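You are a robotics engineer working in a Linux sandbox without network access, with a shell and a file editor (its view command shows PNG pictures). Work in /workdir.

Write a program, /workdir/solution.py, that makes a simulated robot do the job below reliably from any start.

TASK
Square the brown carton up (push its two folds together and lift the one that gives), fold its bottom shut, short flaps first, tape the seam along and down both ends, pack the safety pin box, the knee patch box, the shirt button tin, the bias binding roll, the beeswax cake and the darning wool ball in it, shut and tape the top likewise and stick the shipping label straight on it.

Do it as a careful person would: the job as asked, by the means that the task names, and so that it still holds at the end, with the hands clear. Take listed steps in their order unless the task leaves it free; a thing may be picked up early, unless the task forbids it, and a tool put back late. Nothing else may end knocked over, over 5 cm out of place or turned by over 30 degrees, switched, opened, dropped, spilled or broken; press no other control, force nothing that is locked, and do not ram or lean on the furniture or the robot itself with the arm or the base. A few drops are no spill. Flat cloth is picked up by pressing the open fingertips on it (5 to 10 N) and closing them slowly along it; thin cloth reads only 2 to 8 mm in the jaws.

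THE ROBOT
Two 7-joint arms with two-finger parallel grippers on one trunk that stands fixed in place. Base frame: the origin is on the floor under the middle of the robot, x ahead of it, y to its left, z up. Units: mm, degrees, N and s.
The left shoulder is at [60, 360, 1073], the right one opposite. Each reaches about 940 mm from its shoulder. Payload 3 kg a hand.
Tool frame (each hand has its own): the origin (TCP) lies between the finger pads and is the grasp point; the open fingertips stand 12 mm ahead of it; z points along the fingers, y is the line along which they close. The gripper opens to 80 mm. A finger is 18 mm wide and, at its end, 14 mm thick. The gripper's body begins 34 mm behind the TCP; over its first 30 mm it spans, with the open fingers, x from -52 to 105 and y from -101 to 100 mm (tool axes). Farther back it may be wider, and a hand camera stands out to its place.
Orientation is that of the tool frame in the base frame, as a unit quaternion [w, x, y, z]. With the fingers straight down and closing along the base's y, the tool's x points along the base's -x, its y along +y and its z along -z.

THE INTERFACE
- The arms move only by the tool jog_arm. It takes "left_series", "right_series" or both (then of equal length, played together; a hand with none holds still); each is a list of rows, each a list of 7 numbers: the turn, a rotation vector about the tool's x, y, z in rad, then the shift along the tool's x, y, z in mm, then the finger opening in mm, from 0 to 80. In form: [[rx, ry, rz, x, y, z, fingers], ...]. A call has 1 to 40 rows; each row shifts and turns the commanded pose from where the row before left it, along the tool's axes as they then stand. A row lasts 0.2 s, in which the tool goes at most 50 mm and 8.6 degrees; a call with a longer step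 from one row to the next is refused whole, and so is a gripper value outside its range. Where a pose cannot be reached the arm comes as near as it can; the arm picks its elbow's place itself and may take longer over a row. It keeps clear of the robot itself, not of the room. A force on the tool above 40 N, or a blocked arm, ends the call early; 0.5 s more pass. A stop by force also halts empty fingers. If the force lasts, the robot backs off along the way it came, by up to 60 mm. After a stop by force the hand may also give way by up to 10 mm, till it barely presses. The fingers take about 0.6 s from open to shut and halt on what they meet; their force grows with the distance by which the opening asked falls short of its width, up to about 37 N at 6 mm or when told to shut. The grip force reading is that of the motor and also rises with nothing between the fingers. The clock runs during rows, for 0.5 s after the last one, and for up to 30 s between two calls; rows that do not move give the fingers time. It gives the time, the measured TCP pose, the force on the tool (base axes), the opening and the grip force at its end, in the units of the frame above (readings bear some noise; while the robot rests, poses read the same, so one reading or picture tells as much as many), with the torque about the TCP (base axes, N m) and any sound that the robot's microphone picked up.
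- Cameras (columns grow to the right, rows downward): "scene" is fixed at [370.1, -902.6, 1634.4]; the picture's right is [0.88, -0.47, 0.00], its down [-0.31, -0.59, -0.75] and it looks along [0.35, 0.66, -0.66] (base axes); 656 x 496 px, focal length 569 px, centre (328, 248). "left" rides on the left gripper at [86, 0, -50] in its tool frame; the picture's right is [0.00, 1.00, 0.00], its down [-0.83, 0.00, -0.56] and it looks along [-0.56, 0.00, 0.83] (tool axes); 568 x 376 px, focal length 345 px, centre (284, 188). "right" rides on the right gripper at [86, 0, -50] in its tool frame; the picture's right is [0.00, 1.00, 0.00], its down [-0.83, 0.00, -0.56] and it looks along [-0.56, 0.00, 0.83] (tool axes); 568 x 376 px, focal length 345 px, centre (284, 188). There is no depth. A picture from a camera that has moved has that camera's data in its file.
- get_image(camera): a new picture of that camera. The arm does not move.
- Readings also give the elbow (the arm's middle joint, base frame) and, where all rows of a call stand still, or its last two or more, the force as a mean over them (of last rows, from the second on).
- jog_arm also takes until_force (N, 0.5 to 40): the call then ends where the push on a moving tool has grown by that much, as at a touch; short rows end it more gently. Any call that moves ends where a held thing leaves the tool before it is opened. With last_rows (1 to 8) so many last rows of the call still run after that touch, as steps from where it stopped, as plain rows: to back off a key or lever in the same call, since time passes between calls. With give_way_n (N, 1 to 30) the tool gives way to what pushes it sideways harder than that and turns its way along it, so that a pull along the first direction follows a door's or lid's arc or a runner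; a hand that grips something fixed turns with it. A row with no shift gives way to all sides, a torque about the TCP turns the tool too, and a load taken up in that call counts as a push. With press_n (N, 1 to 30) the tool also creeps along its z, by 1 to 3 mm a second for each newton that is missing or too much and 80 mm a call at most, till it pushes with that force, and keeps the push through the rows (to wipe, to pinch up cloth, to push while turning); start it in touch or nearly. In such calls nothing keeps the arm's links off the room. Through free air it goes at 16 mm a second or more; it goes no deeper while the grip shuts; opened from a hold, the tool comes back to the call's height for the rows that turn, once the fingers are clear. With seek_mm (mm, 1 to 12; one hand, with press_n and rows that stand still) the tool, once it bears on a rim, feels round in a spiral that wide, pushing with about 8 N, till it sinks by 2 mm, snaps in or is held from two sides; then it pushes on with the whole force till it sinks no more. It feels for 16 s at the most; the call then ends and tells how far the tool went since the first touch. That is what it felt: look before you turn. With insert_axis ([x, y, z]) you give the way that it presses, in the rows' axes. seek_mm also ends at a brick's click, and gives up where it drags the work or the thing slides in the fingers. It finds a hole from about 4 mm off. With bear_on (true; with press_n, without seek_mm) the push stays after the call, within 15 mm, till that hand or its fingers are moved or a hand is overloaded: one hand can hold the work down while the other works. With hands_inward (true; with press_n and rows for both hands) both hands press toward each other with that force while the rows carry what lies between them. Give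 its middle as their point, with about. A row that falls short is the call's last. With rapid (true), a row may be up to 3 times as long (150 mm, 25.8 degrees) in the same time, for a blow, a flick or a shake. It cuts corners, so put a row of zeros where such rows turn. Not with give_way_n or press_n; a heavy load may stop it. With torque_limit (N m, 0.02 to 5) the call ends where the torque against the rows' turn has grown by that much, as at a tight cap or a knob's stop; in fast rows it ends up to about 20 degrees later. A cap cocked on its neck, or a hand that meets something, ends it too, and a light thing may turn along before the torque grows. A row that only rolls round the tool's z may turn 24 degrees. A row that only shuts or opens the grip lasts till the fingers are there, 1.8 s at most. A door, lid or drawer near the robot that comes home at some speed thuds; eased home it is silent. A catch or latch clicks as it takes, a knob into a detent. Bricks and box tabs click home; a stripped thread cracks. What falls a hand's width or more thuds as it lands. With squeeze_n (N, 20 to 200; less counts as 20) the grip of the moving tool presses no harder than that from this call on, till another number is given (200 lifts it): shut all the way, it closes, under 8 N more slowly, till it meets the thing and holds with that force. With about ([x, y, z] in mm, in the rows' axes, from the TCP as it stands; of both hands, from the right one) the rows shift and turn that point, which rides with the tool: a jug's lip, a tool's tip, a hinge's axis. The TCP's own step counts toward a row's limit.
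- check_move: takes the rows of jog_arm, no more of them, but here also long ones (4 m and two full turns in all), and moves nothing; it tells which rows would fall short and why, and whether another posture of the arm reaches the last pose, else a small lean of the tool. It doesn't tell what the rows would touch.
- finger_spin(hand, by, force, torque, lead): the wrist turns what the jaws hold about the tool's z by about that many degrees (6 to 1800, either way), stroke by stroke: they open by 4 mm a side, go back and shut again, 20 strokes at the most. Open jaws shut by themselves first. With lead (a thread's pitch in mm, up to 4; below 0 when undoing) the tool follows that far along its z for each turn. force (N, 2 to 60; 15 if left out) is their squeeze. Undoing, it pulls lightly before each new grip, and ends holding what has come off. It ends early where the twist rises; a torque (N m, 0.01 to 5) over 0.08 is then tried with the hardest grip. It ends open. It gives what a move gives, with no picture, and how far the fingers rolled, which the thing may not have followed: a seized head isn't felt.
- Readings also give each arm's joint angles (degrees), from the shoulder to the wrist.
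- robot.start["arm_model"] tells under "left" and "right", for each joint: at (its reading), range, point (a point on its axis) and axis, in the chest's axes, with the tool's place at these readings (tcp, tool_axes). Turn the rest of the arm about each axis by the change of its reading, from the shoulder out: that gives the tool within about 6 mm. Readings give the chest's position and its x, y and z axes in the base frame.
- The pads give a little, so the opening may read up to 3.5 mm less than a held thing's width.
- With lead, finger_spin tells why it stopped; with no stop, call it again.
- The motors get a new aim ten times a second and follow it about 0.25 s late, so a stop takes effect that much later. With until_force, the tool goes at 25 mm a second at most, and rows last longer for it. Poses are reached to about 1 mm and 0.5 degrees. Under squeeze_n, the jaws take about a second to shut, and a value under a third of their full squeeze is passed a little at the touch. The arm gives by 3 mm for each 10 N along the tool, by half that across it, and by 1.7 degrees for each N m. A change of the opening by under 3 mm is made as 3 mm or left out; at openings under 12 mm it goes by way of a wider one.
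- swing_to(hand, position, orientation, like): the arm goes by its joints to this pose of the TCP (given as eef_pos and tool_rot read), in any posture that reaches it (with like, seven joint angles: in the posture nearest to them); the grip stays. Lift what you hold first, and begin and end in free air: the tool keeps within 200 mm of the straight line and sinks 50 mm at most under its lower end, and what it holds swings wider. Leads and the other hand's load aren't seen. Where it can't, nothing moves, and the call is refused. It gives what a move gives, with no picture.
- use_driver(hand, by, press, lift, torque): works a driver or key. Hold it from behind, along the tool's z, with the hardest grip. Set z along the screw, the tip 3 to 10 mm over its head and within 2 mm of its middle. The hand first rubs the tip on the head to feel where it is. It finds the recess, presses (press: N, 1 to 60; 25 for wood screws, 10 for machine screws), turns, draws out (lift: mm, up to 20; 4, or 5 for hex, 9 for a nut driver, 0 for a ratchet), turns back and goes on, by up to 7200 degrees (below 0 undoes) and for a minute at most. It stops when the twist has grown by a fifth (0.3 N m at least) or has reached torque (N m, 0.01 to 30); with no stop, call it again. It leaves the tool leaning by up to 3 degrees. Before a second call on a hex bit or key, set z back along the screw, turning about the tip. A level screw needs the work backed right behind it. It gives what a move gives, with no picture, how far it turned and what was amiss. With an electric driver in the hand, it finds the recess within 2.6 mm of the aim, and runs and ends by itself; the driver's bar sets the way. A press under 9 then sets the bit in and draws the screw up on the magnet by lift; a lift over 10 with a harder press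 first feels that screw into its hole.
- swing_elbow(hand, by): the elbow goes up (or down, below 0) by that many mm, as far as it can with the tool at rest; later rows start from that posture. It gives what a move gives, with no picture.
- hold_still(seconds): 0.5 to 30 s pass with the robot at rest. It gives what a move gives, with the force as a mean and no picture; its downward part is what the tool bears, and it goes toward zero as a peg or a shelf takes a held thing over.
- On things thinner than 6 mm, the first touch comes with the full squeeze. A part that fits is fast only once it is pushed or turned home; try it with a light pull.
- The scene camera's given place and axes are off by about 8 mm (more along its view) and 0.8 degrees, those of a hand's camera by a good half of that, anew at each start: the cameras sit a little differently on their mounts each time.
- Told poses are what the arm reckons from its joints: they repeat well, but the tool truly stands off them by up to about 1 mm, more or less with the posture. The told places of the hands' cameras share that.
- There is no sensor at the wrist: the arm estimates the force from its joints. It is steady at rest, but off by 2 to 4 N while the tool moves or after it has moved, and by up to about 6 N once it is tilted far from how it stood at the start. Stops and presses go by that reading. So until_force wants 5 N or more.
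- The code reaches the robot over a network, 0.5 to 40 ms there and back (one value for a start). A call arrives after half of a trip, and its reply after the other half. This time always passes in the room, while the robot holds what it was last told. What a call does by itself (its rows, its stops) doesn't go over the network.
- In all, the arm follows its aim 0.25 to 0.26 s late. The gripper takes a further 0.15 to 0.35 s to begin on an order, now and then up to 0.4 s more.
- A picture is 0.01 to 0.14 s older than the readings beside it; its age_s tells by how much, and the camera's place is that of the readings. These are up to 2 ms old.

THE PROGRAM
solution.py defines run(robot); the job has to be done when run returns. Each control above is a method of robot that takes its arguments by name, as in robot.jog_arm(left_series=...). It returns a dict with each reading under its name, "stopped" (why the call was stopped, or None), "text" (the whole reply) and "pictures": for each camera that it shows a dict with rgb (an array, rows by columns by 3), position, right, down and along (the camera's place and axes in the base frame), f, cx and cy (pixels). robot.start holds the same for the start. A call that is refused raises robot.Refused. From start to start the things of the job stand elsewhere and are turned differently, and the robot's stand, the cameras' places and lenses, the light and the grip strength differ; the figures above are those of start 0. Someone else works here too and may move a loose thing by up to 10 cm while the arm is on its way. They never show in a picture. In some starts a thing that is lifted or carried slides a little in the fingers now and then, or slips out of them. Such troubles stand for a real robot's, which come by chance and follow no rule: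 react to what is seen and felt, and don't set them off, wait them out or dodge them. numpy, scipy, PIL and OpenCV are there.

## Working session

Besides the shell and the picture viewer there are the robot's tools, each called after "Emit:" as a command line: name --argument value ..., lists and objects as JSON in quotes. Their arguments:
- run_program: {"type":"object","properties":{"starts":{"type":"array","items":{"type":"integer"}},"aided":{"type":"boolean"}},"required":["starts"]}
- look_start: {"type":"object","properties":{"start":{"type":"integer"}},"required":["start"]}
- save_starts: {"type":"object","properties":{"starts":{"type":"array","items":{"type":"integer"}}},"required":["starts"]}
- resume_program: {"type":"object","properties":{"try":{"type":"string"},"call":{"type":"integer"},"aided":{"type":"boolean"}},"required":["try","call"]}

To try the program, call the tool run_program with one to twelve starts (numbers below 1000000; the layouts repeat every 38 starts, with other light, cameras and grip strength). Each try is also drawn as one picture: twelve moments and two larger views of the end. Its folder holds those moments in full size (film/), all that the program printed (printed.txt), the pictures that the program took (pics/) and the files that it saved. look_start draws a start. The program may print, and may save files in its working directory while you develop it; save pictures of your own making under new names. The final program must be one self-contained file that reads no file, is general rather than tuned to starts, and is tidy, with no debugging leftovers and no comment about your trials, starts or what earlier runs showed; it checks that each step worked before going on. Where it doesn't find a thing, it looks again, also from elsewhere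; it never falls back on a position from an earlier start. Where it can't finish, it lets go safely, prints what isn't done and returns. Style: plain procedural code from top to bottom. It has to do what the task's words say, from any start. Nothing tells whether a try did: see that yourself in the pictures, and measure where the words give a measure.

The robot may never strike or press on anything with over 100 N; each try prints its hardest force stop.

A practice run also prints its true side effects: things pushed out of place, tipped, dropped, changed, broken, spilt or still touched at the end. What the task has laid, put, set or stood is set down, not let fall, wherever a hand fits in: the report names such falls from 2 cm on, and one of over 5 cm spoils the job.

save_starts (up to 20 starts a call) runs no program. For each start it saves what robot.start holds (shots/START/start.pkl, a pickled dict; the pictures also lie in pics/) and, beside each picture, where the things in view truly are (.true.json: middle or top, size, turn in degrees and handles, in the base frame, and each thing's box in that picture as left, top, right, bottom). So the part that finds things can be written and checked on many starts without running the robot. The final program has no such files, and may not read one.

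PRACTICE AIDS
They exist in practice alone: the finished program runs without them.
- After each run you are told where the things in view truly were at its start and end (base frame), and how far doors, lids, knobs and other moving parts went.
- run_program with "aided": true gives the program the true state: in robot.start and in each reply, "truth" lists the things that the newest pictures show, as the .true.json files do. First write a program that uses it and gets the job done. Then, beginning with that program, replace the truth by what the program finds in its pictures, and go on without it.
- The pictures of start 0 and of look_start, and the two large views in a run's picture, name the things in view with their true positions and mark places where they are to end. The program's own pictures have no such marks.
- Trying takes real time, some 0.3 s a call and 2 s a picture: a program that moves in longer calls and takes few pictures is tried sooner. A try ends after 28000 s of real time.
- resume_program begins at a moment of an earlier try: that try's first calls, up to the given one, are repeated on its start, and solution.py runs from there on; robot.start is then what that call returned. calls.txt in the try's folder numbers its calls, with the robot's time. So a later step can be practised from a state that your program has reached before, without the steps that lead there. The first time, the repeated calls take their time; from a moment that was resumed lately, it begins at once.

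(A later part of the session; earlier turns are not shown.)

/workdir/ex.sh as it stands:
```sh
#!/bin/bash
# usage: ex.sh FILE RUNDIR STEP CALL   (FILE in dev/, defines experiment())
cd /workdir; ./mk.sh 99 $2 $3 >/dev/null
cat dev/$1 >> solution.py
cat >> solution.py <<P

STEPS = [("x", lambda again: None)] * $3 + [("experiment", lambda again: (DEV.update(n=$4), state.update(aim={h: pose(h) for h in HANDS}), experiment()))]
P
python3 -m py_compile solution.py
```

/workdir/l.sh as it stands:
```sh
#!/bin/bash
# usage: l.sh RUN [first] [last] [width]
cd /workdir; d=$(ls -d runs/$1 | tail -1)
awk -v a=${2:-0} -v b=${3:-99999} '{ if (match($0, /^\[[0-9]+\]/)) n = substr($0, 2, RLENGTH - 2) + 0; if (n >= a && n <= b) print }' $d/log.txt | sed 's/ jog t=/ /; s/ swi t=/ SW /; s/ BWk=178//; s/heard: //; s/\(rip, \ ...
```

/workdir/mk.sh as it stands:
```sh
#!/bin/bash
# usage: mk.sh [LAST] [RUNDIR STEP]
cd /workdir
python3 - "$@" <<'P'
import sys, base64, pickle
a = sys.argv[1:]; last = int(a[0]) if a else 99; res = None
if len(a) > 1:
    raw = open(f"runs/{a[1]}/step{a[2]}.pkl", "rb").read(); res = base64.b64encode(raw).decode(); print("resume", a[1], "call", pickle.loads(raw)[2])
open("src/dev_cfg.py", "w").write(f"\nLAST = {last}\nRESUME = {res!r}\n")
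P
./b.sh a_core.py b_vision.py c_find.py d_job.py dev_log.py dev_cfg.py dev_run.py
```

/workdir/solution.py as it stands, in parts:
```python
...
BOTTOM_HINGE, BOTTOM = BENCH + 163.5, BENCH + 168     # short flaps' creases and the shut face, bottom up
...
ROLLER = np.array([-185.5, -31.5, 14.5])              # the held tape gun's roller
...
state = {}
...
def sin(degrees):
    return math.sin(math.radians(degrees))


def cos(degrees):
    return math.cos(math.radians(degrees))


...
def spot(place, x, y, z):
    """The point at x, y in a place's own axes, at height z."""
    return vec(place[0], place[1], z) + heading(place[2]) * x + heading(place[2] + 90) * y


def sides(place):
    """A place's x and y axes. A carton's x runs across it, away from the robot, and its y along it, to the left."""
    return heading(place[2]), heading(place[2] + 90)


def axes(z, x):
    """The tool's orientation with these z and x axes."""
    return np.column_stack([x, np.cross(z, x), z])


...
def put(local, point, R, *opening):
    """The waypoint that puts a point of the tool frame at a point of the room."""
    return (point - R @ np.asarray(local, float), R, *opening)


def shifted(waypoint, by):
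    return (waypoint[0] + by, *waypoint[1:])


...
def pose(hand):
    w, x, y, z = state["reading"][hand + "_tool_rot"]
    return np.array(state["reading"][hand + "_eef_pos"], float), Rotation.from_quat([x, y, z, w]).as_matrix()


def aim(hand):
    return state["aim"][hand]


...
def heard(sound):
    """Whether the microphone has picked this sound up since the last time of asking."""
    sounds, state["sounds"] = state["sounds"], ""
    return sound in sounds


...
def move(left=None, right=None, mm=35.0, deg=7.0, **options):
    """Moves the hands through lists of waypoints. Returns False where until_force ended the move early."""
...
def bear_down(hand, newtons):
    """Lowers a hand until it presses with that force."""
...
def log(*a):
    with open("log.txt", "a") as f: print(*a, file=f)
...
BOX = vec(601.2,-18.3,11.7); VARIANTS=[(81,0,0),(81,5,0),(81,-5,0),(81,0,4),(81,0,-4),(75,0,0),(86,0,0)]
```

```bash
cd /workdir; ./l.sh 096_start64 0 999 330 | cut -c1-330
```

```text
==== 4 experiment call 96 cpu 0 [615.  -11.5   4.4]
[108] experiment:1625 225 |l 599,61,1062.5 F=3.2,-2.1,13.2 g=35.0 |r 616,-161,1195.4 F=-4.2,0.9,-2.9 g=21.8 TIGHT r j5=-158 C[525, -34, 1002]/-79/90 
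   TRUTH brown carton {'name': 'brown carton', 'centre': [525.0, -34.0, 1002.0], 'size': [220.0, 91.0, 4.0], 'yaw': -79.0, 'tilt': 90, 'foot_top_z': [955.0, 1049.0]}
   TRUTH teal tape gun {'name': 'teal tape gun', 'centre': [635.0, -182.0, 1154.0], 'size': [307.0, 125.0, 58.0], 'yaw': -78.0, 'tilt': 90, 'foot_top_z': [992.0, 1315.0], 'handles': [[628.0, -151.0, 1243.0]]} in tool [-44.8  17.8  14.6]
variant (81, 0, 0)
[109] experiment:1628 225 |l 599,61,1062.5 F=3.0,-2.3,13.6 g=35.0 |r 616,-163,1194.9 F=-4.0,1.8,-2.8 g=21.8 TIGHT r j5=-158
[110] experiment:1629 227 |l 598,61,1062.5 F=2.5,-1.8,13.4 g=35.0 |r 612,-145,1194.8 F=-2.3,0.4,-1.9 g=21.8 TIGHT r j5=-156
   TRUTH brown carton {'name': 'brown carton', 'centre': [525.0, -34.0, 1002.0], 'size': [220.0, 91.0, 4.0], 'yaw': -79.0, 'tilt': 90, 'foot_top_z': [955.0, 1049.0]}
   TRUTH teal tape gun {'name': 'teal tape gun', 'centre': [632.0, -167.0, 1153.0], 'size': [307.0, 125.0, 58.0], 'yaw': -78.0, 'tilt': 90, 'foot_top_z': [992.0, 1315.0], 'handles': [[625.0, -135.0, 1243.0]]} in tool [-45.4  18.   14.8]
[111] experiment:1630 230 |l 598,61,1062.5 F=2.3,-1.3,13.4 g=35.0 |r 612,-144,1228.1 F=-2.7,-1.0,-3.3 g=21.8 C[525, -33, 1002]/-79/90 
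[112] experiment:1632 231 |l 599,61,1062.5 F=3.5,-1.9,13.7 g=35.0 |r 616,-163,1227.7 F=-2.6,3.3,-3.1 g=21.8 C[525, -34, 1002]/-79/90 
variant (81, 5, 0)
[113] experiment:1628 234 |l 599,61,1062.5 F=4.4,-1.0,12.7 g=35.0 |r 601,-166,1192.4 F=-3.4,2.1,-1.9 g=21.8 TIGHT r j5=-163
[114] experiment:1629 236 |l 599,61,1062.5 F=3.3,-0.5,13.8 g=35.0 |r 597,-149,1191.7 F=-2.4,-1.0,-2.5 g=21.8 TIGHT r j5=-161
   TRUTH brown carton {'name': 'brown carton', 'centre': [525.0, -34.0, 1002.0], 'size': [220.0, 91.0, 4.0], 'yaw': -79.0, 'tilt': 90, 'foot_top_z': [955.0, 1049.0]}
   TRUTH teal tape gun {'name': 'teal tape gun', 'centre': [620.0, -169.0, 1151.0], 'size': [307.0, 125.0, 58.0], 'yaw': -51.0, 'tilt': 95, 'foot_top_z': [988.0, 1315.0], 'handles': [[605.0, -139.0, 1240.0]]} in tool [-45.5  17.   14.4]
[115] experiment:1630 238 |l 599,61,1062.5 F=4.6,0.4,13.3 g=35.0 |r 596,-148,1224.9 F=-3.4,0.2,-3.9 g=21.8 TIGHT r j5=-158
[116] experiment:1632 239 |l 599,61,1062.5 F=4.7,-0.6,14.5 g=35.0 |r 600,-167,1224.9 F=-3.7,2.9,-2.3 g=21.8 TIGHT r j5=-160
variant (81, -5, 0)
[117] experiment:1628 242 |l 599,61,1062.5 F=4.3,-0.7,13.5 g=35.0 |r 632,-160,1194.8 F=-3.4,1.2,-3.1 g=21.8
[118] experiment:1629 244 |l 599,61,1062.5 F=4.3,-0.3,13.1 g=35.0 |r 628,-142,1194.8 F=-2.1,-0.1,-3.9 g=21.8
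   TRUTH brown carton {'name': 'brown carton', 'centre': [525.0, -34.0, 1002.0], 'size': [220.0, 91.0, 4.0], 'yaw': -79.0, 'tilt': 90, 'foot_top_z': [955.0, 1049.0]}
   TRUTH teal tape gun {'name': 'teal tape gun', 'centre': [644.0, -165.0, 1152.0], 'size': [307.0, 125.0, 58.0], 'yaw': -106.0, 'tilt': 85, 'foot_top_z': [988.0, 1316.0], 'handles': [[645.0, -131.0, 1241.0]]} in tool [-45.3  18.1  14.7]
[119] experiment:1630 247 |l 598,61,1062.5 F=3.7,0.8,13.1 g=35.0 |r 628,-142,1227.0 F=-1.6,-1.7,-4.4 g=21.8 C[525, -33, 1002]/-79/90 
[120] experiment:1632 248 |l 599,61,1062.5 F=4.6,-0.5,13.3 g=35.0 |r 632,-160,1227.5 F=-2.6,2.0,-2.0 g=21.8 C[525, -34, 1002]/-79/90 
variant (81, 0, 4)
[121] experiment:1628 250 |l 599,61,1062.5 F=5.6,-0.5,13.6 g=35.0 |r 617,-165,1193.2 F=-2.8,1.4,-2.3 g=21.8 TIGHT r j5=-164
[122] experiment:1629 253 |l 599,61,1062.5 F=4.7,0.1,14.2 g=35.0 |r 614,-146,1193.8 F=-2.5,-1.7,-2.5 g=21.8 TIGHT r j5=-161
   TRUTH brown carton {'name': 'brown carton', 'centre': [525.0, -34.0, 1002.0], 'size': [220.0, 91.0, 4.0], 'yaw': -79.0, 'tilt': 90, 'foot_top_z': [955.0, 1049.0]}
   TRUTH teal tape gun {'name': 'teal tape gun', 'centre': [634.0, -166.0, 1152.0], 'size': [307.0, 125.0, 58.0], 'yaw': -75.0, 'tilt': 90, 'foot_top_z': [990.0, 1314.0], 'handles': [[625.0, -135.0, 1241.0]]} in tool [-45.3  17.   14.5]
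[123] experiment:1630 255 |l 599,61,1062.5 F=4.8,0.4,13.8 g=35.0 |r 613,-146,1225.7 F=-3.7,0.7,-3.3 g=21.8 TIGHT r j5=-157
[124] experiment:1632 256 |l 599,61,1062.5 F=4.6,0.5,15.5 g=35.0 |r 617,-165,1226.2 F=-2.4,3.7,-2.9 g=21.8 TIGHT r j5=-160
variant (81, 0, -4)
[125] experiment:1628 259 |l 599,61,1062.5 F=4.5,0.5,15.5 g=35.0 |r 617,-163,1193.0 F=-2.5,2.5,-1.5 g=21.8
[126] experiment:1629 261 |l 598,61,1062.5 F=3.4,0.8,15.5 g=35.0 |r 613,-145,1192.1 F=-2.7,-0.5,-2.4 g=21.8
   TRUTH brown carton {'name': 'brown carton', 'centre': [525.0, -34.0, 1002.0], 'size': [220.0, 91.0, 4.0], 'yaw': -79.0, 'tilt': 90, 'foot_top_z': [955.0, 1049.0]}
   TRUTH teal tape gun {'name': 'teal tape gun', 'centre': [630.0, -168.0, 1147.0], 'size': [307.0, 125.0, 58.0], 'yaw': -89.0, 'tilt': 89, 'foot_top_z': [984.0, 1309.0], 'handles': [[627.0, -136.0, 1236.0]]} in tool [-48.7  17.5  13.6]
[127] experiment:1630 263 |l 599,61,1062.5 F=3.5,1.4,15.4 g=35.0 |r 613,-144,1225.0 F=-2.2,0.4,-2.9 g=21.8
[128] experiment:1632 264 |l 599,61,1062.5 F=3.7,0.8,15.0 g=35.0 |r 617,-163,1225.5 F=-3.5,2.8,-2.7 g=21.8
variant (75, 0, 0)
[129] experiment:1628 267 |l 599,61,1062.5 F=3.7,1.3,14.4 g=35.0 |r 613,-145,1191.5 F=-2.6,1.8,-3.0 g=21.8 TIGHT r j5=-155
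[130] experiment:1629 269 |l 599,61,1062.5 F=3.9,0.3,15.6 g=35.0 |r 610,-126,1191.8 F=-2.3,1.4,-2.4 g=21.8
   TRUTH brown carton {'name': 'brown carton', 'centre': [525.0, -34.0, 1002.0], 'size': [220.0, 91.0, 4.0], 'yaw': -79.0, 'tilt': 90, 'foot_top_z': [955.0, 1049.0]}
   TRUTH teal tape gun {'name': 'teal tape gun', 'centre': [629.0, -153.0, 1149.0], 'size': [307.0, 125.0, 58.0], 'yaw': -83.0, 'tilt': 89, 'foot_top_z': [984.0, 1314.0], 'handles': [[622.0, -112.0, 1234.0]]} in tool [-49.2  17.7  13.7]
[131] experiment:1630 271 |l 599,61,1062.5 F=3.9,0.9,15.5 g=35.0 |r 609,-125,1224.8 F=-2.4,0.8,-3.3 g=21.8
[132] experiment:1632 273 |l 599,61,1062.5 F=5.8,0.3,14.0 g=35.0 |r 613,-144,1224.5 F=-2.3,1.7,-2.6 g=21.8
variant (86, 0, 0)
[133] experiment:1628 276 |l 599,61,1062.5 F=5.2,0.2,14.8 g=35.0 |r 620,-180,1192.0 F=-3.3,2.2,-2.1 g=21.8 TIGHT r j5=-160
[134] experiment:1629 278 |l 599,61,1062.5 F=4.3,0.0,14.3 g=35.0 |r 616,-162,1191.4 F=-2.9,1.2,-2.9 g=21.8 TIGHT r j5=-157
   TRUTH brown carton {'name': 'brown carton', 'centre': [525.0, -34.0, 1002.0], 'size': [220.0, 91.0, 4.0], 'yaw': -79.0, 'tilt': 90, 'foot_top_z': [955.0, 1049.0]}
   TRUTH teal tape gun {'name': 'teal tape gun', 'centre': [634.0, -180.0, 1144.0], 'size': [307.0, 125.0, 58.0], 'yaw': -93.0, 'tilt': 89, 'foot_top_z': [985.0, 1302.0], 'handles': [[631.0, -155.0, 1236.0]]} in tool [-49.   17.9  13.7]
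[135] experiment:1630 280 |l 598,61,1062.5 F=3.3,1.9,12.7 g=35.0 |r 616,-160,1225.2 F=-2.4,-0.6,-2.8 g=21.8 C[525, -33, 1002]/-79/90 
[136] experiment:1632 281 |l 599,61,1062.5 F=4.4,0.7,12.7 g=35.0 |r 620,-180,1225.2 F=-3.4,2.2,-3.2 g=21.8 TIGHT r j5=-156 C[525, -34, 1002]/-79/90 
[137] experiment:1633 photo scene
```

```bash
cd /workdir; ./l.sh 095_start64 0 999 150 | grep -v "^a " | tail -14; cat dev/walls.py; cat > dev/e53.py <<'P'

def experiment():
    box = BOX; state["gun's home"] = state["tape gun"]; state["opening"]["right"] = 0; state["opening"]["left"] = 36
    state["aim"]["left"] = shifted(aim("left"), -Z * 4)
    across, along = sides(box)
    def roller(a, h, pitch, b=0):
        return put(ROLLER, spot(box, b, a, BOTTOM + h), axes(across, along * cos(pitch) + Z * sin(pitch)))
    move(right=[roller(-140, -41, 81), roller(-140, 25, 81), roller(-100, 25, 81)], mm=12)
    heard("rip")
    for h in np.arange(16, 2, -1.0):
        move(right=[roller(-100, h, 81)], mm=2); log("h", h)
        move(right=[roller(-92, h, 81)], mm=2)
        move(right=[roller(-92, 20, 81), roller(-100, 20, 81)], mm=4)
        if heard("rip"): break
    state["robot"].get_image(camera="scene")
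P
./ex.sh e53.py 093_start64 4 107; echo "BOX = vec(601.2,-18.3,11.7)" >> solution.py
```

```text
[115] experiment:1620 230 |l 598,61,1062.5 F=2.0,-0.5,13.8 g=35.0 |r 613,-143,1195.4 F=-2.5,-2.2,-2.3 g=21.8
[116] experiment:1620 231 |l 598,61,1062.5 F=2.2,-0.4,13.5 g=35.0 |r 613,-143,1195.5 F=-3.0,-1.8,-2.8 g=21.8
[117] experiment:1620 232 |l 598,62,1062.7 F=2.1,0.0,13.5 g=35.0 |r 613,-142,1195.5 F=-3.2,-2.7,-1.6 g=21.8
[118] experiment:1620 233 |l 598,62,1062.7 F=1.5,0.4,13.9 g=35.0 |r 613,-140,1195.5 F=-1.8,-3.5,-1.7 g=21.8
[119] experiment:1620 233 |l 598,62,1062.7 F=2.0,0.4,13.6 g=35.0 |r 612,-140,1195.5 F=-1.2,-3.7,-1.8 g=21.8
[120] experiment:1620 234 |l 598,62,1062.7 F=1.6,0.8,13.5 g=35.0 |r 612,-140,1195.7 F=-1.2,-3.6,-2.0 g=21.8
[121] experiment:1620 235 |l 598,62,1062.7 F=1.6,1.1,13.8 g=35.0 |r 612,-139,1195.8 F=-0.6,-4.4,-2.3 g=21.8
[122] experiment:1620 236 |l 599,62,1062.6 F=1.3,1.6,13.8 g=35.0 |r 612,-138,1195.8 F=-1.0,-4.2,-2.2 g=21.8
[123] experiment:1620 236 |l 599,62,1062.6 F=1.5,1.5,13.7 g=35.0 |r 612,-137,1195.5 F=-1.0,-4.4,-2.4 g=22.1
[124] experiment:1620 237 |l 599,62,1062.6 F=1.9,1.5,13.5 g=35.0 |r 611,-135,1196.0 F=-1.8,-4.8,-2.8 g=22.1 C[525, -33, 1003]/-79/90 
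[125] experiment:1620 238 |l 599,62,1062.6 F=2.2,1.0,13.6 g=35.0 |r 611,-134,1195.5 F=-1.7,-4.9,-2.1 g=22.1 C[525, -33, 1002]/-79/90 
[126] experiment:1620 238 |l 599,62,1062.6 F=1.8,1.5,13.6 g=35.0 |r 612,-134,1195.8 F=-1.8,-4.8,-3.0 g=22.1 C[525, -33, 1003]/-79/90 
[127] experiment:1621 241 |l 599,63,1062.8 F=1.9,3.0,13.4 g=35.0 |r 611,-133,1232.7 F=-2.7,-4.5,-4.3 g=22.4 C[525, -32, 1003]/-79/89 
[128] experiment:1622 photo scene
import sys, glob, pickle, os, re
sys.path.insert(0, '/workdir/dev')
from views import load
exec("".join(open(f'/workdir/src/{f}').read() for f in ('a_core.py', 'b_vision.py', 'c_find.py', 'd_job.py')))
rows = []
for run in sorted(glob.glob('/workdir/runs/' + sys.argv[1] + '*')):
    if not os.path.exists(run + '/step1.pkl'): continue
    state.update(pickle.load(open(run + '/step1.pkl', 'rb'))[1]); txt = open(run + '/log.txt').read(); row = []
    for step, top in ((5, BOTTOM), (14, TOP)):
        m = re.search(rf'==== {step} .*?\[(\d+)\] views_of_carton:\d+ photo left.*?\[(\d+)\] views_of_carton:\d+ photo right.*?-> \[(.*?)\]', txt, re.S)
        if not m: row += [np.zeros((330, 240, 3), np.uint8)] * 2; continue
        box = np.array(m.group(3).split(), float)
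        for n, s in ((m.group(1), 1), (m.group(2), -1)):
            v = load(f'{run}/views/{int(n):03d}.pkl')['view']
            b, h = np.meshgrid(np.arange(-40, 40, 1 / 3), np.arange(10, -100, -1 / 3))
            pts = spot(box, 0, 113.5 * s, top) + b[..., None] * sides(box)[0] + h[..., None] * Z
            px = project(v, pts).astype(np.float32); im = cv2.remap(v['rgb'], px[..., 0], px[..., 1], cv2.INTER_LINEAR)
            im = im.astype(float); im = np.clip((im - im.mean((0, 1))) * 3 + 128, 0, 255).astype(np.uint8)
            for k in range(0, 100, 10): im[30 + 3 * k, :12] = 255
            row.append(cv2.putText(im, f"{run[-2:]} {step} {'L' if s > 0 else 'R'}", (15, 20), 0, .6, (255, 0, 255), 2))
    rows.append(np.hstack(row))
rows = [r for r in rows if r.any()]; rows += [rows[0] * 0] * (len(rows) % 2)
im = np.vstack([np.hstack(rows[i:i + 2]) for i in range(0, len(rows), 2)]); cv2.imwrite('/tmp/m.png', im[..., ::-1])
```

Emit:
resume_program --try "093_start64" --call 107

```text
start 64: the program ran to its end; ended at 231 s after 5 calls; force stops 0; side effects: kit box back bottom is still touched; kit box front bottom is still touched; kit gun is still touched; picture: runs/097_start64/film.png
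truly, at the start (base frame, mm): brown carton middle [703.0, -57.0, 882.0], turned -80.0 degrees; safety pin box middle [926.0, 324.0, 896.0], turned -164.0 degrees; brown carton inside top [664.0, -64.0, 958.0], turned -80.0 degrees; knee patch box middle [836.0, 305.0, 898.0], turned -172.0 degrees; shirt button tin middle [746.0, 287.0, 897.0], turned -164.0 degrees; bias binding roll middle [945.0, 233.0, 899.0], turned -172.0 degrees; beeswax cake middle [854.0, 215.0, 896.0], turned -164.0 degrees; darning wool ball middle [764.0, 197.0, 901.0], turned -172.0 degrees; shipping label middle [699.0, -570.0, 955.0], turned -109.0 degrees; brown carton back bottom flap middle [645.0, -219.0, 891.0], turned to 0.0 degrees (shut 90.0, open 0.0); teal tape gun middle [710.0, -419.0, 909.0], turned 0.0 degrees; brown carton back wall middle [728.0, -205.0, 891.0], turned to 178.0 degrees (shut 90.0, open 0.0); brown carton back top flap middle [811.0, -191.0, 891.0], turned to 0.0 degrees (shut 90.0, open 0.0); brown carton front bottom flap middle [620.0, -71.0, 882.0], turned to 0.0 degrees (shut 90.0, open 0.0); brown carton left bottom flap middle [619.0, -36.0, 888.0], turned to 0.0 degrees (shut 90.0, open 0.0); repair ticket middle [620.0, 510.0, 881.0], turned -90.0 degrees
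truly, at the end (base frame, mm): brown carton middle [525.0, -34.0, 1002.0], turned -79.0 degrees; safety pin box middle [926.0, 324.0, 896.0], turned -164.0 degrees; brown carton inside top [599.0, -18.0, 1042.0], turned -79.0 degrees; knee patch box middle [836.0, 305.0, 898.0], turned -172.0 degrees; shirt button tin middle [746.0, 287.0, 897.0], turned -164.0 degrees; bias binding roll middle [945.0, 233.0, 899.0], turned -172.0 degrees; beeswax cake middle [854.0, 215.0, 896.0], turned -164.0 degrees; darning wool ball middle [764.0, 197.0, 901.0], turned -172.0 degrees; shipping label middle [699.0, -570.0, 955.0], turned -109.0 degrees; brown carton left bottom flap middle [585.0, 54.0, 1043.0], turned to 90.0 degrees (shut 90.0, open 0.0); brown carton left wall middle [578.0, 91.0, 1001.0], turned to 90.1 degrees (shut 90.0, open 0.0); teal tape gun middle [629.0, -142.0, 1211.0], turned -69.0 degrees; brown carton back bottom flap middle [637.0, -10.0, 1048.0], turned to 90.3 degrees (shut 90.0, open 0.0); brown carton front bottom flap middle [562.0, -26.0, 1048.0], turned to 90.3 degrees (shut 90.0, open 0.0); brown carton back wall middle [675.0, -3.0, 1003.0], turned to 89.9 degrees (shut 90.0, open 0.0); brown carton left top flap middle [578.0, 91.0, 921.0], turned to -1.3 degrees (shut 90.0, open 0.0)
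truly, parts that move: brown carton back bottom flap turns from 90 (shut) to 0 (open) degrees: 0 at the start, 0 to 90.3 on the way, 90.3 at the end; brown carton back wall turns from 90 (shut) to 0 (open) degrees: 178 at the start, 89.9 to 178 on the way, 89.9 at the end; brown carton back top flap turns from 90 (shut) to 0 (open) degrees: 0 at the start, 0 to 0 on the way, 0 at the end; brown carton front bottom flap turns from 90 (shut) to 0 (open) degrees: 0 at the start, 0 to 90.3 on the way, 90.3 at the end; brown carton left bottom flap turns from 90 (shut) to 0 (open) degrees: 0 at the start, 0 to 90 on the way, 90 at the end; brown carton left wall turns from 90 (shut) to 0 (open) degrees: 90.1 at the start, 90.1 to 90.1 on the way, 90.1 at the end; brown carton left top flap turns from 90 (shut) to 0 (open) degrees: -1.3 at the start, -1.3 to -1.3 on the way, -1.3 at the end
ALL DONE
```

```bash
cd /workdir; ./l.sh 097_start64 0 999 190 | sed 's/|l [^|]*|/|/'
```

```text
==== 4 experiment call 96 cpu 0 [615.  -11.5   4.4]
[108] experiment:1620 227 |r 608,-121,1261.9 F=-2.5,1.2,-2.5 g=21.8
[109] experiment:1623 228 |r 608,-121,1254.8 F=-3.1,1.3,6.2 g=21.8 <rip>
h 16.0
[110] experiment:1624 230 |r 606,-113,1254.9 F=-3.9,0.7,4.6 g=21.8 <rip>
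[111] experiment:1625 231 |r 607,-120,1257.2 F=-2.7,3.2,-2.5 g=21.8
[112] experiment:1627 photo scene 
```

```bash
cd /workdir; sed -i 's/np.arange(16, 2, -1.0)/np.arange(21, 2, -0.6)/; s/roller(-92, 20, 81), roller(-100, 20, 81)/roller(-92, 25, 81), roller(-100, 25, 81)/' dev/e53.py; ./ex.sh e53.py 093_start64 4 107; echo "BOX = vec(601.2,-18.3,11.7)" >> solution.py; python3 dev/walls.py 093
```

```text
(no output)
```

Emit:
resume_program --try "093_start64" --call 107

```text
start 64: the program ran to its end; ended at 366 s after 83 calls; force stops 0; side effects: kit box back bottom is still touched; kit box front bottom is still touched; kit gun is still touched; picture: runs/098_start64/film.png
truly, at the start (base frame, mm): brown carton middle [703.0, -57.0, 882.0], turned -80.0 degrees; safety pin box middle [926.0, 324.0, 896.0], turned -164.0 degrees; brown carton inside top [664.0, -64.0, 958.0], turned -80.0 degrees; knee patch box middle [836.0, 305.0, 898.0], turned -172.0 degrees; shirt button tin middle [746.0, 287.0, 897.0], turned -164.0 degrees; bias binding roll middle [945.0, 233.0, 899.0], turned -172.0 degrees; beeswax cake middle [854.0, 215.0, 896.0], turned -164.0 degrees; darning wool ball middle [764.0, 197.0, 901.0], turned -172.0 degrees; shipping label middle [699.0, -570.0, 955.0], turned -109.0 degrees; brown carton back bottom flap middle [645.0, -219.0, 891.0], turned to 0.0 degrees (shut 90.0, open 0.0); teal tape gun middle [710.0, -419.0, 909.0], turned 0.0 degrees; brown carton back wall middle [728.0, -205.0, 891.0], turned to 178.0 degrees (shut 90.0, open 0.0); brown carton back top flap middle [811.0, -191.0, 891.0], turned to 0.0 degrees (shut 90.0, open 0.0); brown carton front bottom flap middle [620.0, -71.0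, 882.0], turned to 0.0 degrees (shut 90.0, open 0.0); brown carton left bottom flap middle [619.0, -36.0, 888.0], turned to 0.0 degrees (shut 90.0, open 0.0); repair ticket middle [620.0, 510.0, 881.0], turned -90.0 degrees
truly, at the end (base frame, mm): brown carton middle [525.0, -34.0, 1002.0], turned -78.0 degrees; safety pin box middle [926.0, 324.0, 896.0], turned -164.0 degrees; brown carton inside top [600.0, -18.0, 1042.0], turned -78.0 degrees; knee patch box middle [836.0, 305.0, 898.0], turned -172.0 degrees; shirt button tin middle [746.0, 287.0, 897.0], turned -164.0 degrees; bias binding roll middle [945.0, 233.0, 899.0], turned -172.0 degrees; beeswax cake middle [854.0, 215.0, 896.0], turned -164.0 degrees; darning wool ball middle [764.0, 197.0, 901.0], turned -172.0 degrees; shipping label middle [699.0, -570.0, 955.0], turned -109.0 degrees; brown carton left bottom flap middle [585.0, 54.0, 1043.0], turned to 90.0 degrees (shut 90.0, open 0.0); brown carton left wall middle [578.0, 91.0, 1001.0], turned to 89.9 degrees (shut 90.0, open 0.0); teal tape gun middle [625.0, -134.0, 1229.0], turned -77.0 degrees; brown carton back bottom flap middle [638.0, -10.0, 1048.0], turned to 90.3 degrees (shut 90.0, open 0.0); brown carton front bottom flap middle [562.0, -26.0, 1048.0], turned to 90.3 degrees (shut 90.0, open 0.0); brown carton back wall middle [676.0, -3.0, 1003.0], turned to 90.1 degrees (shut 90.0, open 0.0); brown carton left top flap middle [578.0, 91.0, 921.0], turned to -1.3 degrees (shut 90.0, open 0.0)
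truly, parts that move: brown carton back bottom flap turns from 90 (shut) to 0 (open) degrees: 0 at the start, 0 to 90.3 on the way, 90.3 at the end; brown carton back wall turns from 90 (shut) to 0 (open) degrees: 178 at the start, 89.9 to 178 on the way, 90.1 at the end; brown carton back top flap turns from 90 (shut) to 0 (open) degrees: 0 at the start, 0 to 0 on the way, 0 at the end; brown carton front bottom flap turns from 90 (shut) to 0 (open) degrees: 0 at the start, 0 to 90.3 on the way, 90.3 at the end; brown carton left bottom flap turns from 90 (shut) to 0 (open) degrees: 0 at the start, 0 to 90 on the way, 90 at the end; brown carton left wall turns from 90 (shut) to 0 (open) degrees: 90.1 at the start, 89.9 to 90.1 on the way, 89.9 at the end; brown carton left top flap turns from 90 (shut) to 0 (open) degrees: -1.3 at the start, -1.3 to -1.3 on the way, -1.3 at the end
ALL DONE
```

```bash
cd /workdir; ./l.sh 098_start64 0 999 190 | sed 's/|l [^|]*|/|/'
```

```text
==== 4 experiment call 96 cpu 0 [615.  -11.5   4.4]
[108] experiment:1620 227 |r 607,-121,1261.4 F=-2.8,1.8,-3.2 g=21.8
[109] experiment:1623 228 |r 607,-121,1256.9 F=-3.1,2.5,-2.0 g=21.8
h 21.0
[110] experiment:1624 229 |r 606,-114,1257.5 F=-2.8,0.7,-2.6 g=21.8
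[111] experiment:1625 230 |r 607,-121,1261.6 F=-2.2,3.6,-3.7 g=21.8
[112] experiment:1623 232 |r 607,-121,1256.7 F=-2.8,3.0,-1.4 g=21.8
h 20.4
[113] experiment:1624 233 |r 606,-113,1257.5 F=-1.6,0.8,-3.4 g=21.8
[114] experiment:1625 235 |r 607,-121,1261.8 F=-2.2,2.5,-2.9 g=21.8
[115] experiment:1623 236 |r 607,-121,1256.8 F=-2.7,2.0,-1.7 g=21.8
h 19.799999999999997
[116] experiment:1624 237 |r 606,-113,1257.1 F=-2.7,0.3,-3.1 g=21.8
[117] experiment:1625 239 |r 608,-122,1262.4 F=-3.1,2.6,-1.8 g=21.8
[118] experiment:1623 240 |r 607,-121,1256.7 F=-3.0,1.9,-1.7 g=21.8
h 19.199999999999996
[119] experiment:1624 242 |r 606,-113,1256.9 F=-2.8,1.8,-2.7 g=21.8
[120] experiment:1625 243 |r 608,-121,1263.1 F=-2.2,0.8,-1.9 g=21.8
[121] experiment:1623 244 |r 607,-121,1256.0 F=-2.6,1.7,-3.0 g=21.8
h 18.599999999999994
[122] experiment:1624 246 |r 606,-112,1256.5 F=-1.8,2.5,-3.4 g=21.8
[123] experiment:1625 247 |r 607,-120,1263.3 F=-2.4,2.8,-2.7 g=21.8
[124] experiment:1623 249 |r 607,-120,1255.8 F=-2.2,1.6,-2.2 g=21.8
h 17.999999999999993
[125] experiment:1624 250 |r 605,-112,1256.5 F=-3.1,1.1,-1.9 g=21.8
[126] experiment:1625 252 |r 607,-120,1263.3 F=-3.1,3.7,-2.8 g=21.8
[127] experiment:1623 253 |r 607,-120,1255.7 F=-3.5,1.7,-0.5 g=21.8
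h 17.39999999999999
[128] experiment:1624 255 |r 606,-112,1256.3 F=-2.6,1.3,-2.5 g=21.8
[129] experiment:1625 256 |r 607,-119,1263.6 F=-3.1,2.9,-3.5 g=21.8
[130] experiment:1623 258 |r 607,-119,1255.7 F=-3.7,1.9,-2.9 g=21.8
h 16.79999999999999
[131] experiment:1624 260 |r 605,-112,1255.2 F=-2.4,1.9,-1.7 g=21.8
[132] experiment:1625 261 |r 607,-119,1263.7 F=-2.6,3.9,-2.2 g=21.8
[133] experiment:1623 263 |r 607,-118,1255.2 F=-2.4,2.0,-1.4 g=21.8
h 16.19999999999999
[134] experiment:1624 264 |r 605,-111,1255.0 F=-3.0,1.1,-2.2 g=21.8
[135] experiment:1625 266 |r 606,-118,1264.6 F=-2.4,2.7,-3.4 g=21.8
[136] experiment:1623 268 |r 607,-119,1255.1 F=-1.9,2.1,-2.5 g=21.8
h 15.599999999999987
[137] experiment:1624 269 |r 606,-110,1255.1 F=-1.6,1.1,-2.5 g=21.8
[138] experiment:1625 271 |r 607,-118,1264.8 F=-2.1,3.4,-3.1 g=21.8
[139] experiment:1623 272 |r 607,-118,1254.0 F=-3.1,2.1,-2.7 g=21.8
h 14.999999999999986
[140] experiment:1624 274 |r 606,-111,1254.8 F=-2.7,1.5,-2.9 g=21.8
[141] experiment:1625 276 |r 606,-118,1264.4 F=-2.7,2.8,-3.0 g=21.8
[142] experiment:1623 277 |r 606,-118,1254.0 F=-2.7,1.3,-1.9 g=21.8
h 14.399999999999984
[143] experiment:1624 279 |r 605,-110,1254.4 F=-3.1,0.7,-1.6 g=21.8
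[144] experiment:1625 281 |r 606,-118,1264.8 F=-3.4,2.3,-3.3 g=21.8
[145] experiment:1623 282 |r 606,-118,1254.4 F=-3.1,1.8,-2.2 g=21.8
h 13.799999999999983
[146] experiment:1624 284 |r 605,-110,1254.5 F=-2.7,0.7,-3.3 g=21.8
[147] experiment:1625 286 |r 607,-118,1265.9 F=-2.4,1.8,-3.0 g=21.8
[148] experiment:1623 287 |r 607,-118,1253.8 F=-3.7,0.6,-2.6 g=21.8
h 13.199999999999982
[149] experiment:1624 289 |r 605,-110,1254.4 F=-2.2,1.2,-2.1 g=21.8
[150] experiment:1625 291 |r 607,-117,1266.6 F=-3.2,2.6,-2.8 g=21.8
[151] experiment:1623 293 |r 607,-117,1254.1 F=-2.5,1.5,-1.7 g=21.8
h 12.59999999999998
[152] experiment:1624 294 |r 605,-110,1254.0 F=-2.8,1.1,-3.3 g=21.8
[153] experiment:1625 296 |r 606,-116,1267.0 F=-2.6,3.3,-3.3 g=21.8
[154] experiment:1623 298 |r 607,-116,1254.4 F=-1.8,1.3,-2.1 g=21.8
h 11.999999999999979
[155] experiment:1624 300 |r 605,-109,1254.1 F=-3.0,2.3,-2.2 g=21.8
[156] experiment:1625 302 |r 607,-116,1267.3 F=-2.8,3.0,-2.4 g=21.8
[157] experiment:1623 303 |r 606,-116,1254.5 F=-3.5,1.6,-2.3 g=21.8
h 11.399999999999977
[158] experiment:1624 305 |r 605,-109,1254.2 F=-2.8,1.7,-2.0 g=21.8
[159] experiment:1625 307 |r 606,-116,1268.0 F=-3.2,3.3,-2.7 g=21.8
[160] experiment:1623 309 |r 606,-116,1252.7 F=-2.8,2.2,-1.0 g=21.8
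h 10.799999999999976
[161] experiment:1624 311 |r 605,-109,1253.2 F=-1.6,2.0,-2.7 g=21.8
[162] experiment:1625 312 |r 607,-116,1268.3 F=-2.7,3.9,-2.8 g=21.8
[163] experiment:1623 315 |r 607,-116,1252.5 F=-3.4,1.9,-1.5 g=21.8
h 10.199999999999974
[164] experiment:1624 316 |r 605,-108,1253.4 F=-3.1,1.8,-1.9 g=21.8
[165] experiment:1625 318 |r 607,-116,1268.3 F=-2.8,3.2,-2.3 g=21.8
[166] experiment:1623 320 |r 606,-115,1253.5 F=-3.1,0.9,-1.6 g=21.8
h 9.599999999999973
[167] experiment:1624 322 |r 604,-108,1253.2 F=-2.8,1.8,-2.5 g=21.8
[168] experiment:1625 324 |r 607,-116,1268.9 F=-4.0,1.7,-3.3 g=21.8
[169] experiment:1623 326 |r 606,-116,1252.1 F=-3.2,1.7,-1.6 g=21.8
h 8.999999999999972
[170] experiment:1624 327 |r 605,-108,1252.3 F=-3.0,0.5,-2.9 g=21.8
[171] experiment:1625 329 |r 606,-115,1269.2 F=-3.2,2.4,-2.1 g=21.8
[172] experiment:1623 332 |r 606,-115,1252.1 F=-3.3,1.8,-2.2 g=21.8
h 8.39999999999997
[173] experiment:1624 333 |r 605,-107,1252.2 F=-3.8,0.6,-3.3 g=21.8
[174] experiment:1625 335 |r 606,-115,1269.8 F=-3.0,2.6,-3.2 g=21.8
[175] experiment:1623 338 |r 606,-114,1251.9 F=-2.7,2.7,-1.6 g=21.8
h 7.799999999999969
[176] experiment:1624 339 |r 604,-107,1252.9 F=-2.4,1.3,-3.0 g=21.8
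[177] experiment:1625 341 |r 606,-114,1269.4 F=-3.0,2.3,-3.3 g=21.8
[178] experiment:1623 344 |r 606,-115,1251.8 F=-3.1,2.9,-0.9 g=21.8
h 7.199999999999967
[179] experiment:1624 345 |r 605,-107,1251.6 F=-2.7,0.7,-0.7 g=21.8
[180] experiment:1625 347 |r 606,-114,1269.3 F=-2.8,3.3,-2.2 g=21.8
[181] experiment:1623 350 |r 606,-114,1251.7 F=-2.9,2.5,-0.9 g=21.8
h 6.599999999999966
[182] experiment:1624 351 |r 605,-106,1251.4 F=-2.9,0.6,1.0 g=21.8
[183] experiment:1625 354 |r 606,-114,1269.9 F=-3.4,3.1,-3.0 g=21.8
[184] experiment:1623 356 |r 606,-114,1251.1 F=-3.2,1.6,0.8 g=21.8
h 5.9999999999999645
[185] experiment:1624 358 |r 604,-106,1251.1 F=-2.7,1.8,0.5 g=21.8
[186] experiment:1625 360 |r 606,-114,1270.2 F=-2.7,3.1,-2.6 g=21.8
[187] experiment:1623 362 |r 606,-114,1251.0 F=-3.0,1.9,0.0 g=21.8 <rip>
h 5.399999999999963
[188] experiment:1624 364 |r 604,-106,1251.3 F=-2.2,0.3,0.6 g=21.8
[189] experiment:1625 366 |r 606,-113,1270.8 F=-2.6,3.0,-2.8 g=21.8
[190] experiment:1627 photo scene 
```

View /tmp/m.png

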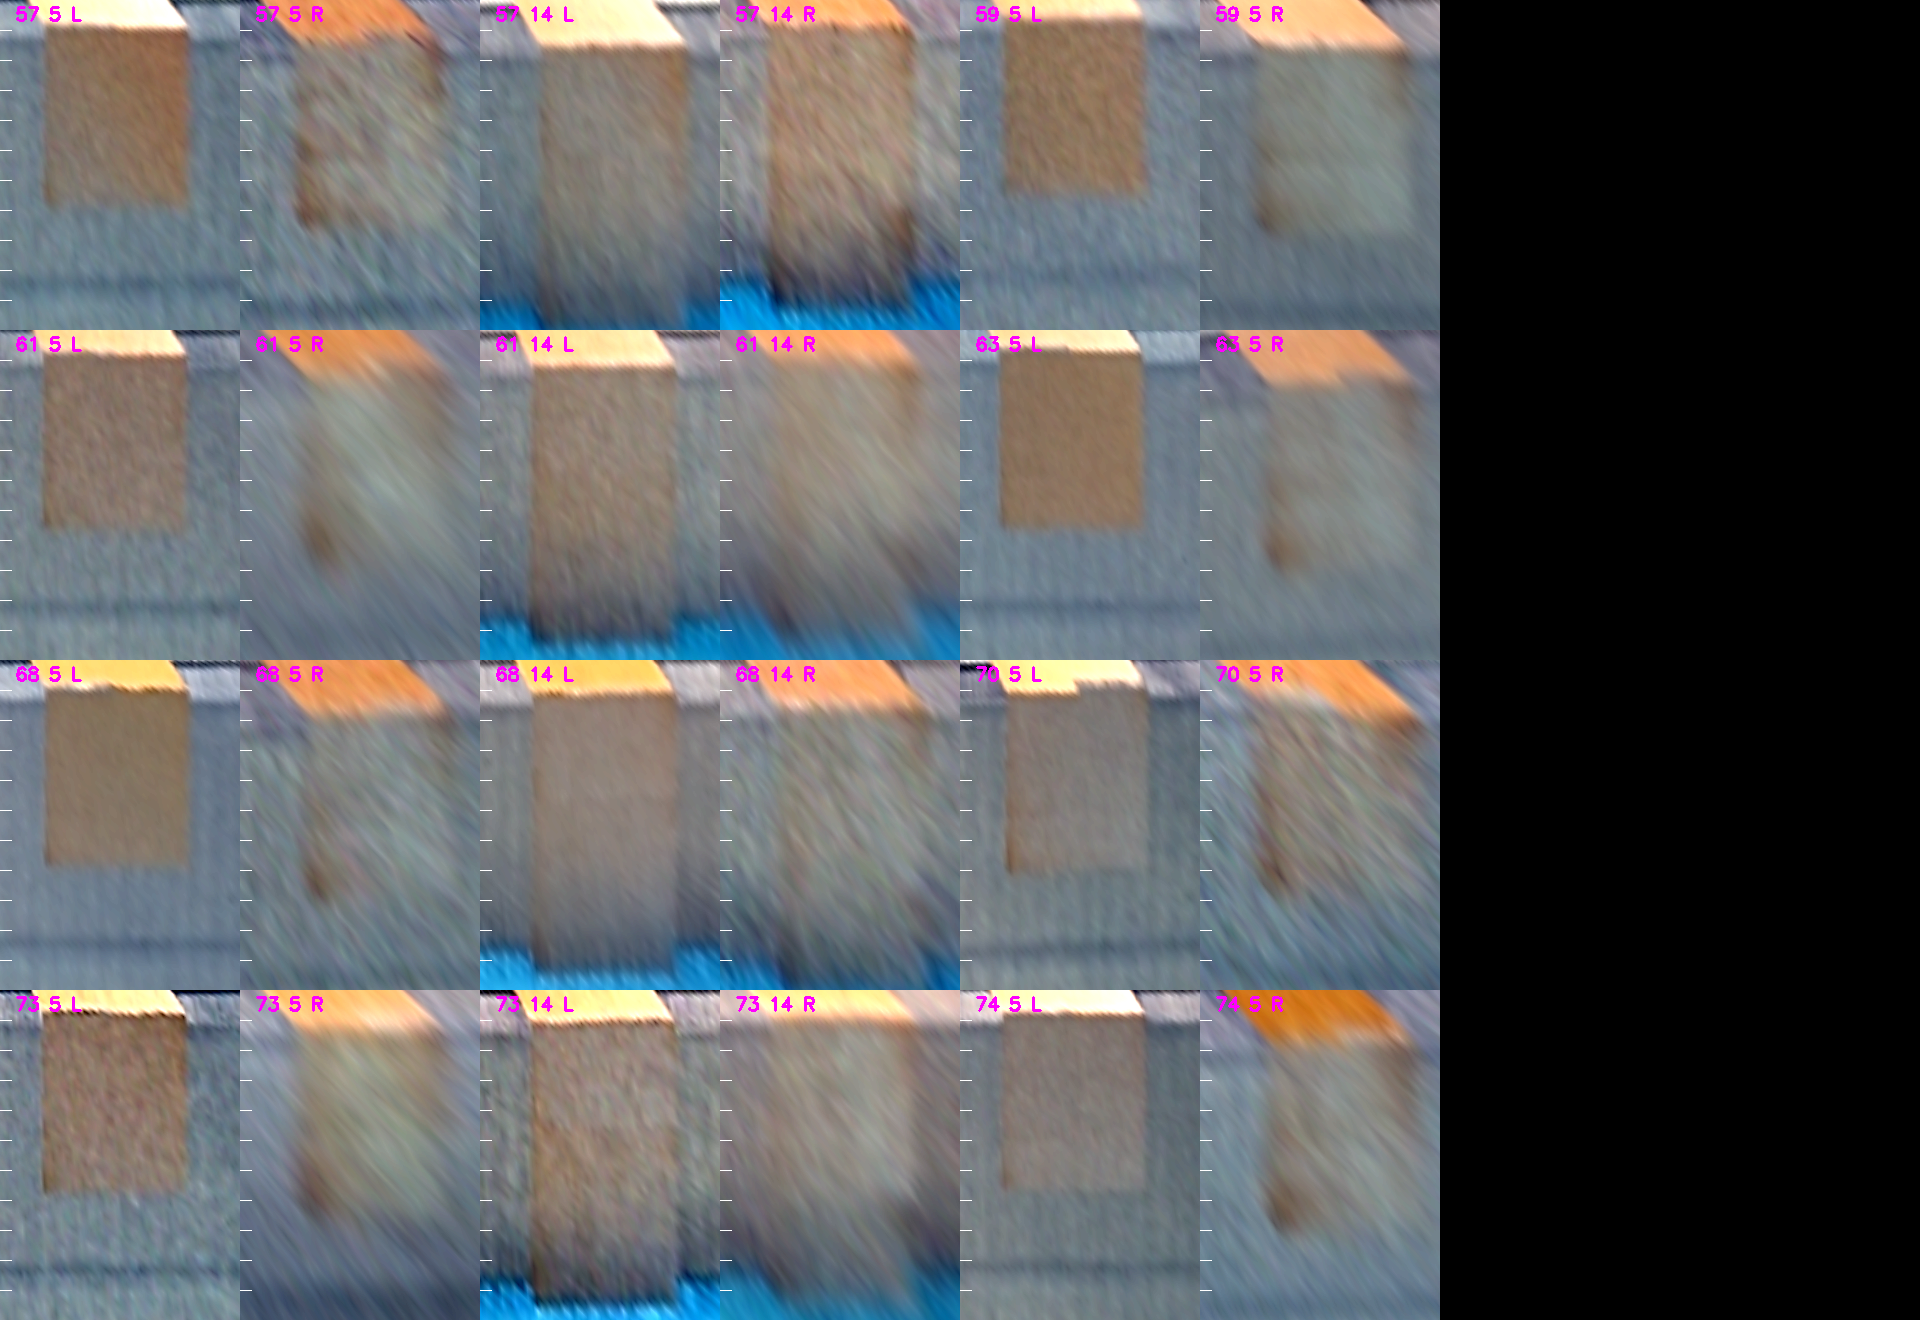

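```bash
cd /workdir; cat > dev/e54.py <<'P'

def experiment():
    box = BOX; state["gun's home"] = state["tape gun"]; state["opening"]["right"] = 0; state["opening"]["left"] = 36
    state["aim"]["left"] = shifted(aim("left"), -Z * 4)
    across, along = sides(box)
    def roller(a, h, pitch, b=0):
        return put(ROLLER, spot(box, b, a, BOTTOM + h), axes(across, along * cos(pitch) + Z * sin(pitch)))
    bear_down("left", 22)
    heard("rip")
    for pitch, h, depths in VARIANTS:
        move(right=[roller(-140, h, pitch)], mm=8); log("pitch", pitch, h)
        for a in depths:
            move(right=[roller(a, h, pitch)], mm=3)
            p, R = pose("right"); log("    a", a, "roller at", np.round((p + R @ ROLLER - spot(box, 0, 0, BOTTOM)) @ np.column_stack([across, along, Z]), 1), "pitch", round(math.degrees(math.atan2(R[2, 0], R[:, 0] @ along)), 1))
            if heard("rip"): return
        move(right=[roller(-140, h, pitch)], mm=8)
P
./ex.sh e54.py 093_start64 4 107; echo "BOX = vec(601.2,-18.3,11.7); VARIANTS=[(81,-41,(-122,-118,-114,-110)),(88,-41,(-124,-121,-118,-114,-110)),(81,-25,(-124,-121,-118,-114)),(95,-41,(-124,-121,-118,-114))]" >> solution.py
```

```text
(no output)
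```

Emit:
resume_program --try "093_start64" --call 107

```text
start 64: the program ran to its end; ended at 231 s after 8 calls; force stops 0; side effects: kit box back bottom is still touched; kit box front bottom is still touched; kit gun is still touched; picture: runs/099_start64/film.png
truly, at the start (base frame, mm): brown carton middle [703.0, -57.0, 882.0], turned -80.0 degrees; safety pin box middle [926.0, 324.0, 896.0], turned -164.0 degrees; brown carton inside top [664.0, -64.0, 958.0], turned -80.0 degrees; knee patch box middle [836.0, 305.0, 898.0], turned -172.0 degrees; shirt button tin middle [746.0, 287.0, 897.0], turned -164.0 degrees; bias binding roll middle [945.0, 233.0, 899.0], turned -172.0 degrees; beeswax cake middle [854.0, 215.0, 896.0], turned -164.0 degrees; darning wool ball middle [764.0, 197.0, 901.0], turned -172.0 degrees; shipping label middle [699.0, -570.0, 955.0], turned -109.0 degrees; brown carton back bottom flap middle [645.0, -219.0, 891.0], turned to 0.0 degrees (shut 90.0, open 0.0); teal tape gun middle [710.0, -419.0, 909.0], turned 0.0 degrees; brown carton back wall middle [728.0, -205.0, 891.0], turned to 178.0 degrees (shut 90.0, open 0.0); brown carton back top flap middle [811.0, -191.0, 891.0], turned to 0.0 degrees (shut 90.0, open 0.0); brown carton front bottom flap middle [620.0, -71.0, 882.0], turned to 0.0 degrees (shut 90.0, open 0.0); brown carton left bottom flap middle [619.0, -36.0, 888.0], turned to 0.0 degrees (shut 90.0, open 0.0); repair ticket middle [620.0, 510.0, 881.0], turned -90.0 degrees
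truly, at the end (base frame, mm): brown carton middle [525.0, -33.0, 1002.0], turned -79.0 degrees; safety pin box middle [926.0, 324.0, 896.0], turned -164.0 degrees; brown carton inside top [600.0, -18.0, 1042.0], turned -79.0 degrees; knee patch box middle [836.0, 305.0, 898.0], turned -172.0 degrees; shirt button tin middle [746.0, 287.0, 897.0], turned -164.0 degrees; bias binding roll middle [945.0, 233.0, 899.0], turned -172.0 degrees; beeswax cake middle [854.0, 215.0, 896.0], turned -164.0 degrees; darning wool ball middle [764.0, 197.0, 901.0], turned -172.0 degrees; shipping label middle [699.0, -570.0, 955.0], turned -109.0 degrees; brown carton left bottom flap middle [586.0, 55.0, 1043.0], turned to 90.0 degrees (shut 90.0, open 0.0); brown carton left wall middle [579.0, 92.0, 1001.0], turned to 90.1 degrees (shut 90.0, open 0.0); teal tape gun middle [631.0, -164.0, 1154.0], turned -78.0 degrees; brown carton back bottom flap middle [638.0, -10.0, 1048.0], turned to 90.3 degrees (shut 90.0, open 0.0); brown carton front bottom flap middle [562.0, -25.0, 1048.0], turned to 90.3 degrees (shut 90.0, open 0.0); brown carton back wall middle [676.0, -3.0, 1003.0], turned to 89.9 degrees (shut 90.0, open 0.0); brown carton left top flap middle [579.0, 91.0, 921.0], turned to -1.3 degrees (shut 90.0, open 0.0)
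truly, parts that move: brown carton back bottom flap turns from 90 (shut) to 0 (open) degrees: 0 at the start, 0 to 90.3 on the way, 90.3 at the end; brown carton back wall turns from 90 (shut) to 0 (open) degrees: 178 at the start, 89.9 to 178 on the way, 89.9 at the end; brown carton back top flap turns from 90 (shut) to 0 (open) degrees: 0 at the start, 0 to 0 on the way, 0 at the end; brown carton front bottom flap turns from 90 (shut) to 0 (open) degrees: 0 at the start, 0 to 90.3 on the way, 90.3 at the end; brown carton left bottom flap turns from 90 (shut) to 0 (open) degrees: 0 at the start, 0 to 90 on the way, 90 at the end; brown carton left wall turns from 90 (shut) to 0 (open) degrees: 90.1 at the start, 90.1 to 90.1 on the way, 90.1 at the end; brown carton left top flap turns from 90 (shut) to 0 (open) degrees: -1.3 at the start, -1.3 to -1.3 on the way, -1.3 at the end
ALL DONE
```

```bash
cd /workdir; ./l.sh 099_start64 0 999 190
```

```text
==== 4 experiment call 96 cpu 0 [615.  -11.5   4.4]
[108] bear_down:950 225 |l 599,61,1062.4 F=2.5,-2.4,17.0 g=35.0
[109] bear_down:950 225 |l 599,61,1062.4 F=2.2,-2.5,20.4 g=35.0
[110] bear_down:950 226 |l 599,61,1062.4 F=2.3,-2.5,20.5 g=35.0
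[111] bear_down:950 227 |l 599,61,1062.4 F=2.2,-2.5,20.5 g=35.0
[112] bear_down:950 228 |l 599,61,1062.4 F=2.2,-2.5,22.1 g=35.0
[113] experiment:1623 228 |l 599,61,1062.4 F=1.9,-2.5,22.8 g=35.0 |r 616,-161,1194.9 F=-2.1,1.3,-2.8 g=21.8 TIGHT r j5=-158
pitch 81 -41
[114] experiment:1625 230 |l 599,61,1062.5 F=1.5,-1.2,22.3 g=35.0 |r 613,-144,1194.9 F=-2.4,-0.4,-3.5 g=21.8 TIGHT r j5=-156
    a -122 roller at [   0.5 -126.5  -41.2] pitch 80.0
[115] experiment:1625 231 |l 599,61,1062.5 F=0.9,0.0,22.6 g=35.0 |r 612,-142,1194.7 F=-1.5,-2.5,-3.5 g=21.8 TIGHT r j5=-156 <rip>
    a -118 roller at [   0.5 -125.5  -41.4] pitch 79.5
```

```bash
cd /workdir; sed -i 's/    bear_down("left", 22)/    bear_down("left", HOLD)/' dev/e54.py; ./ex.sh e54.py 093_start64 4 107; echo "HOLD=10; BOX = vec(601.2,-18.3,11.7); VARIANTS=[(81,-41,(-122,-118,-114,-110,-104)),(88,-41,(-124,-121,-118,-114,-110)),(81,-25,(-124,-121,-118,-114)),(95,-41,(-124,-121,-118,-114))]" >> solution.py
```

```text
(no output)
```

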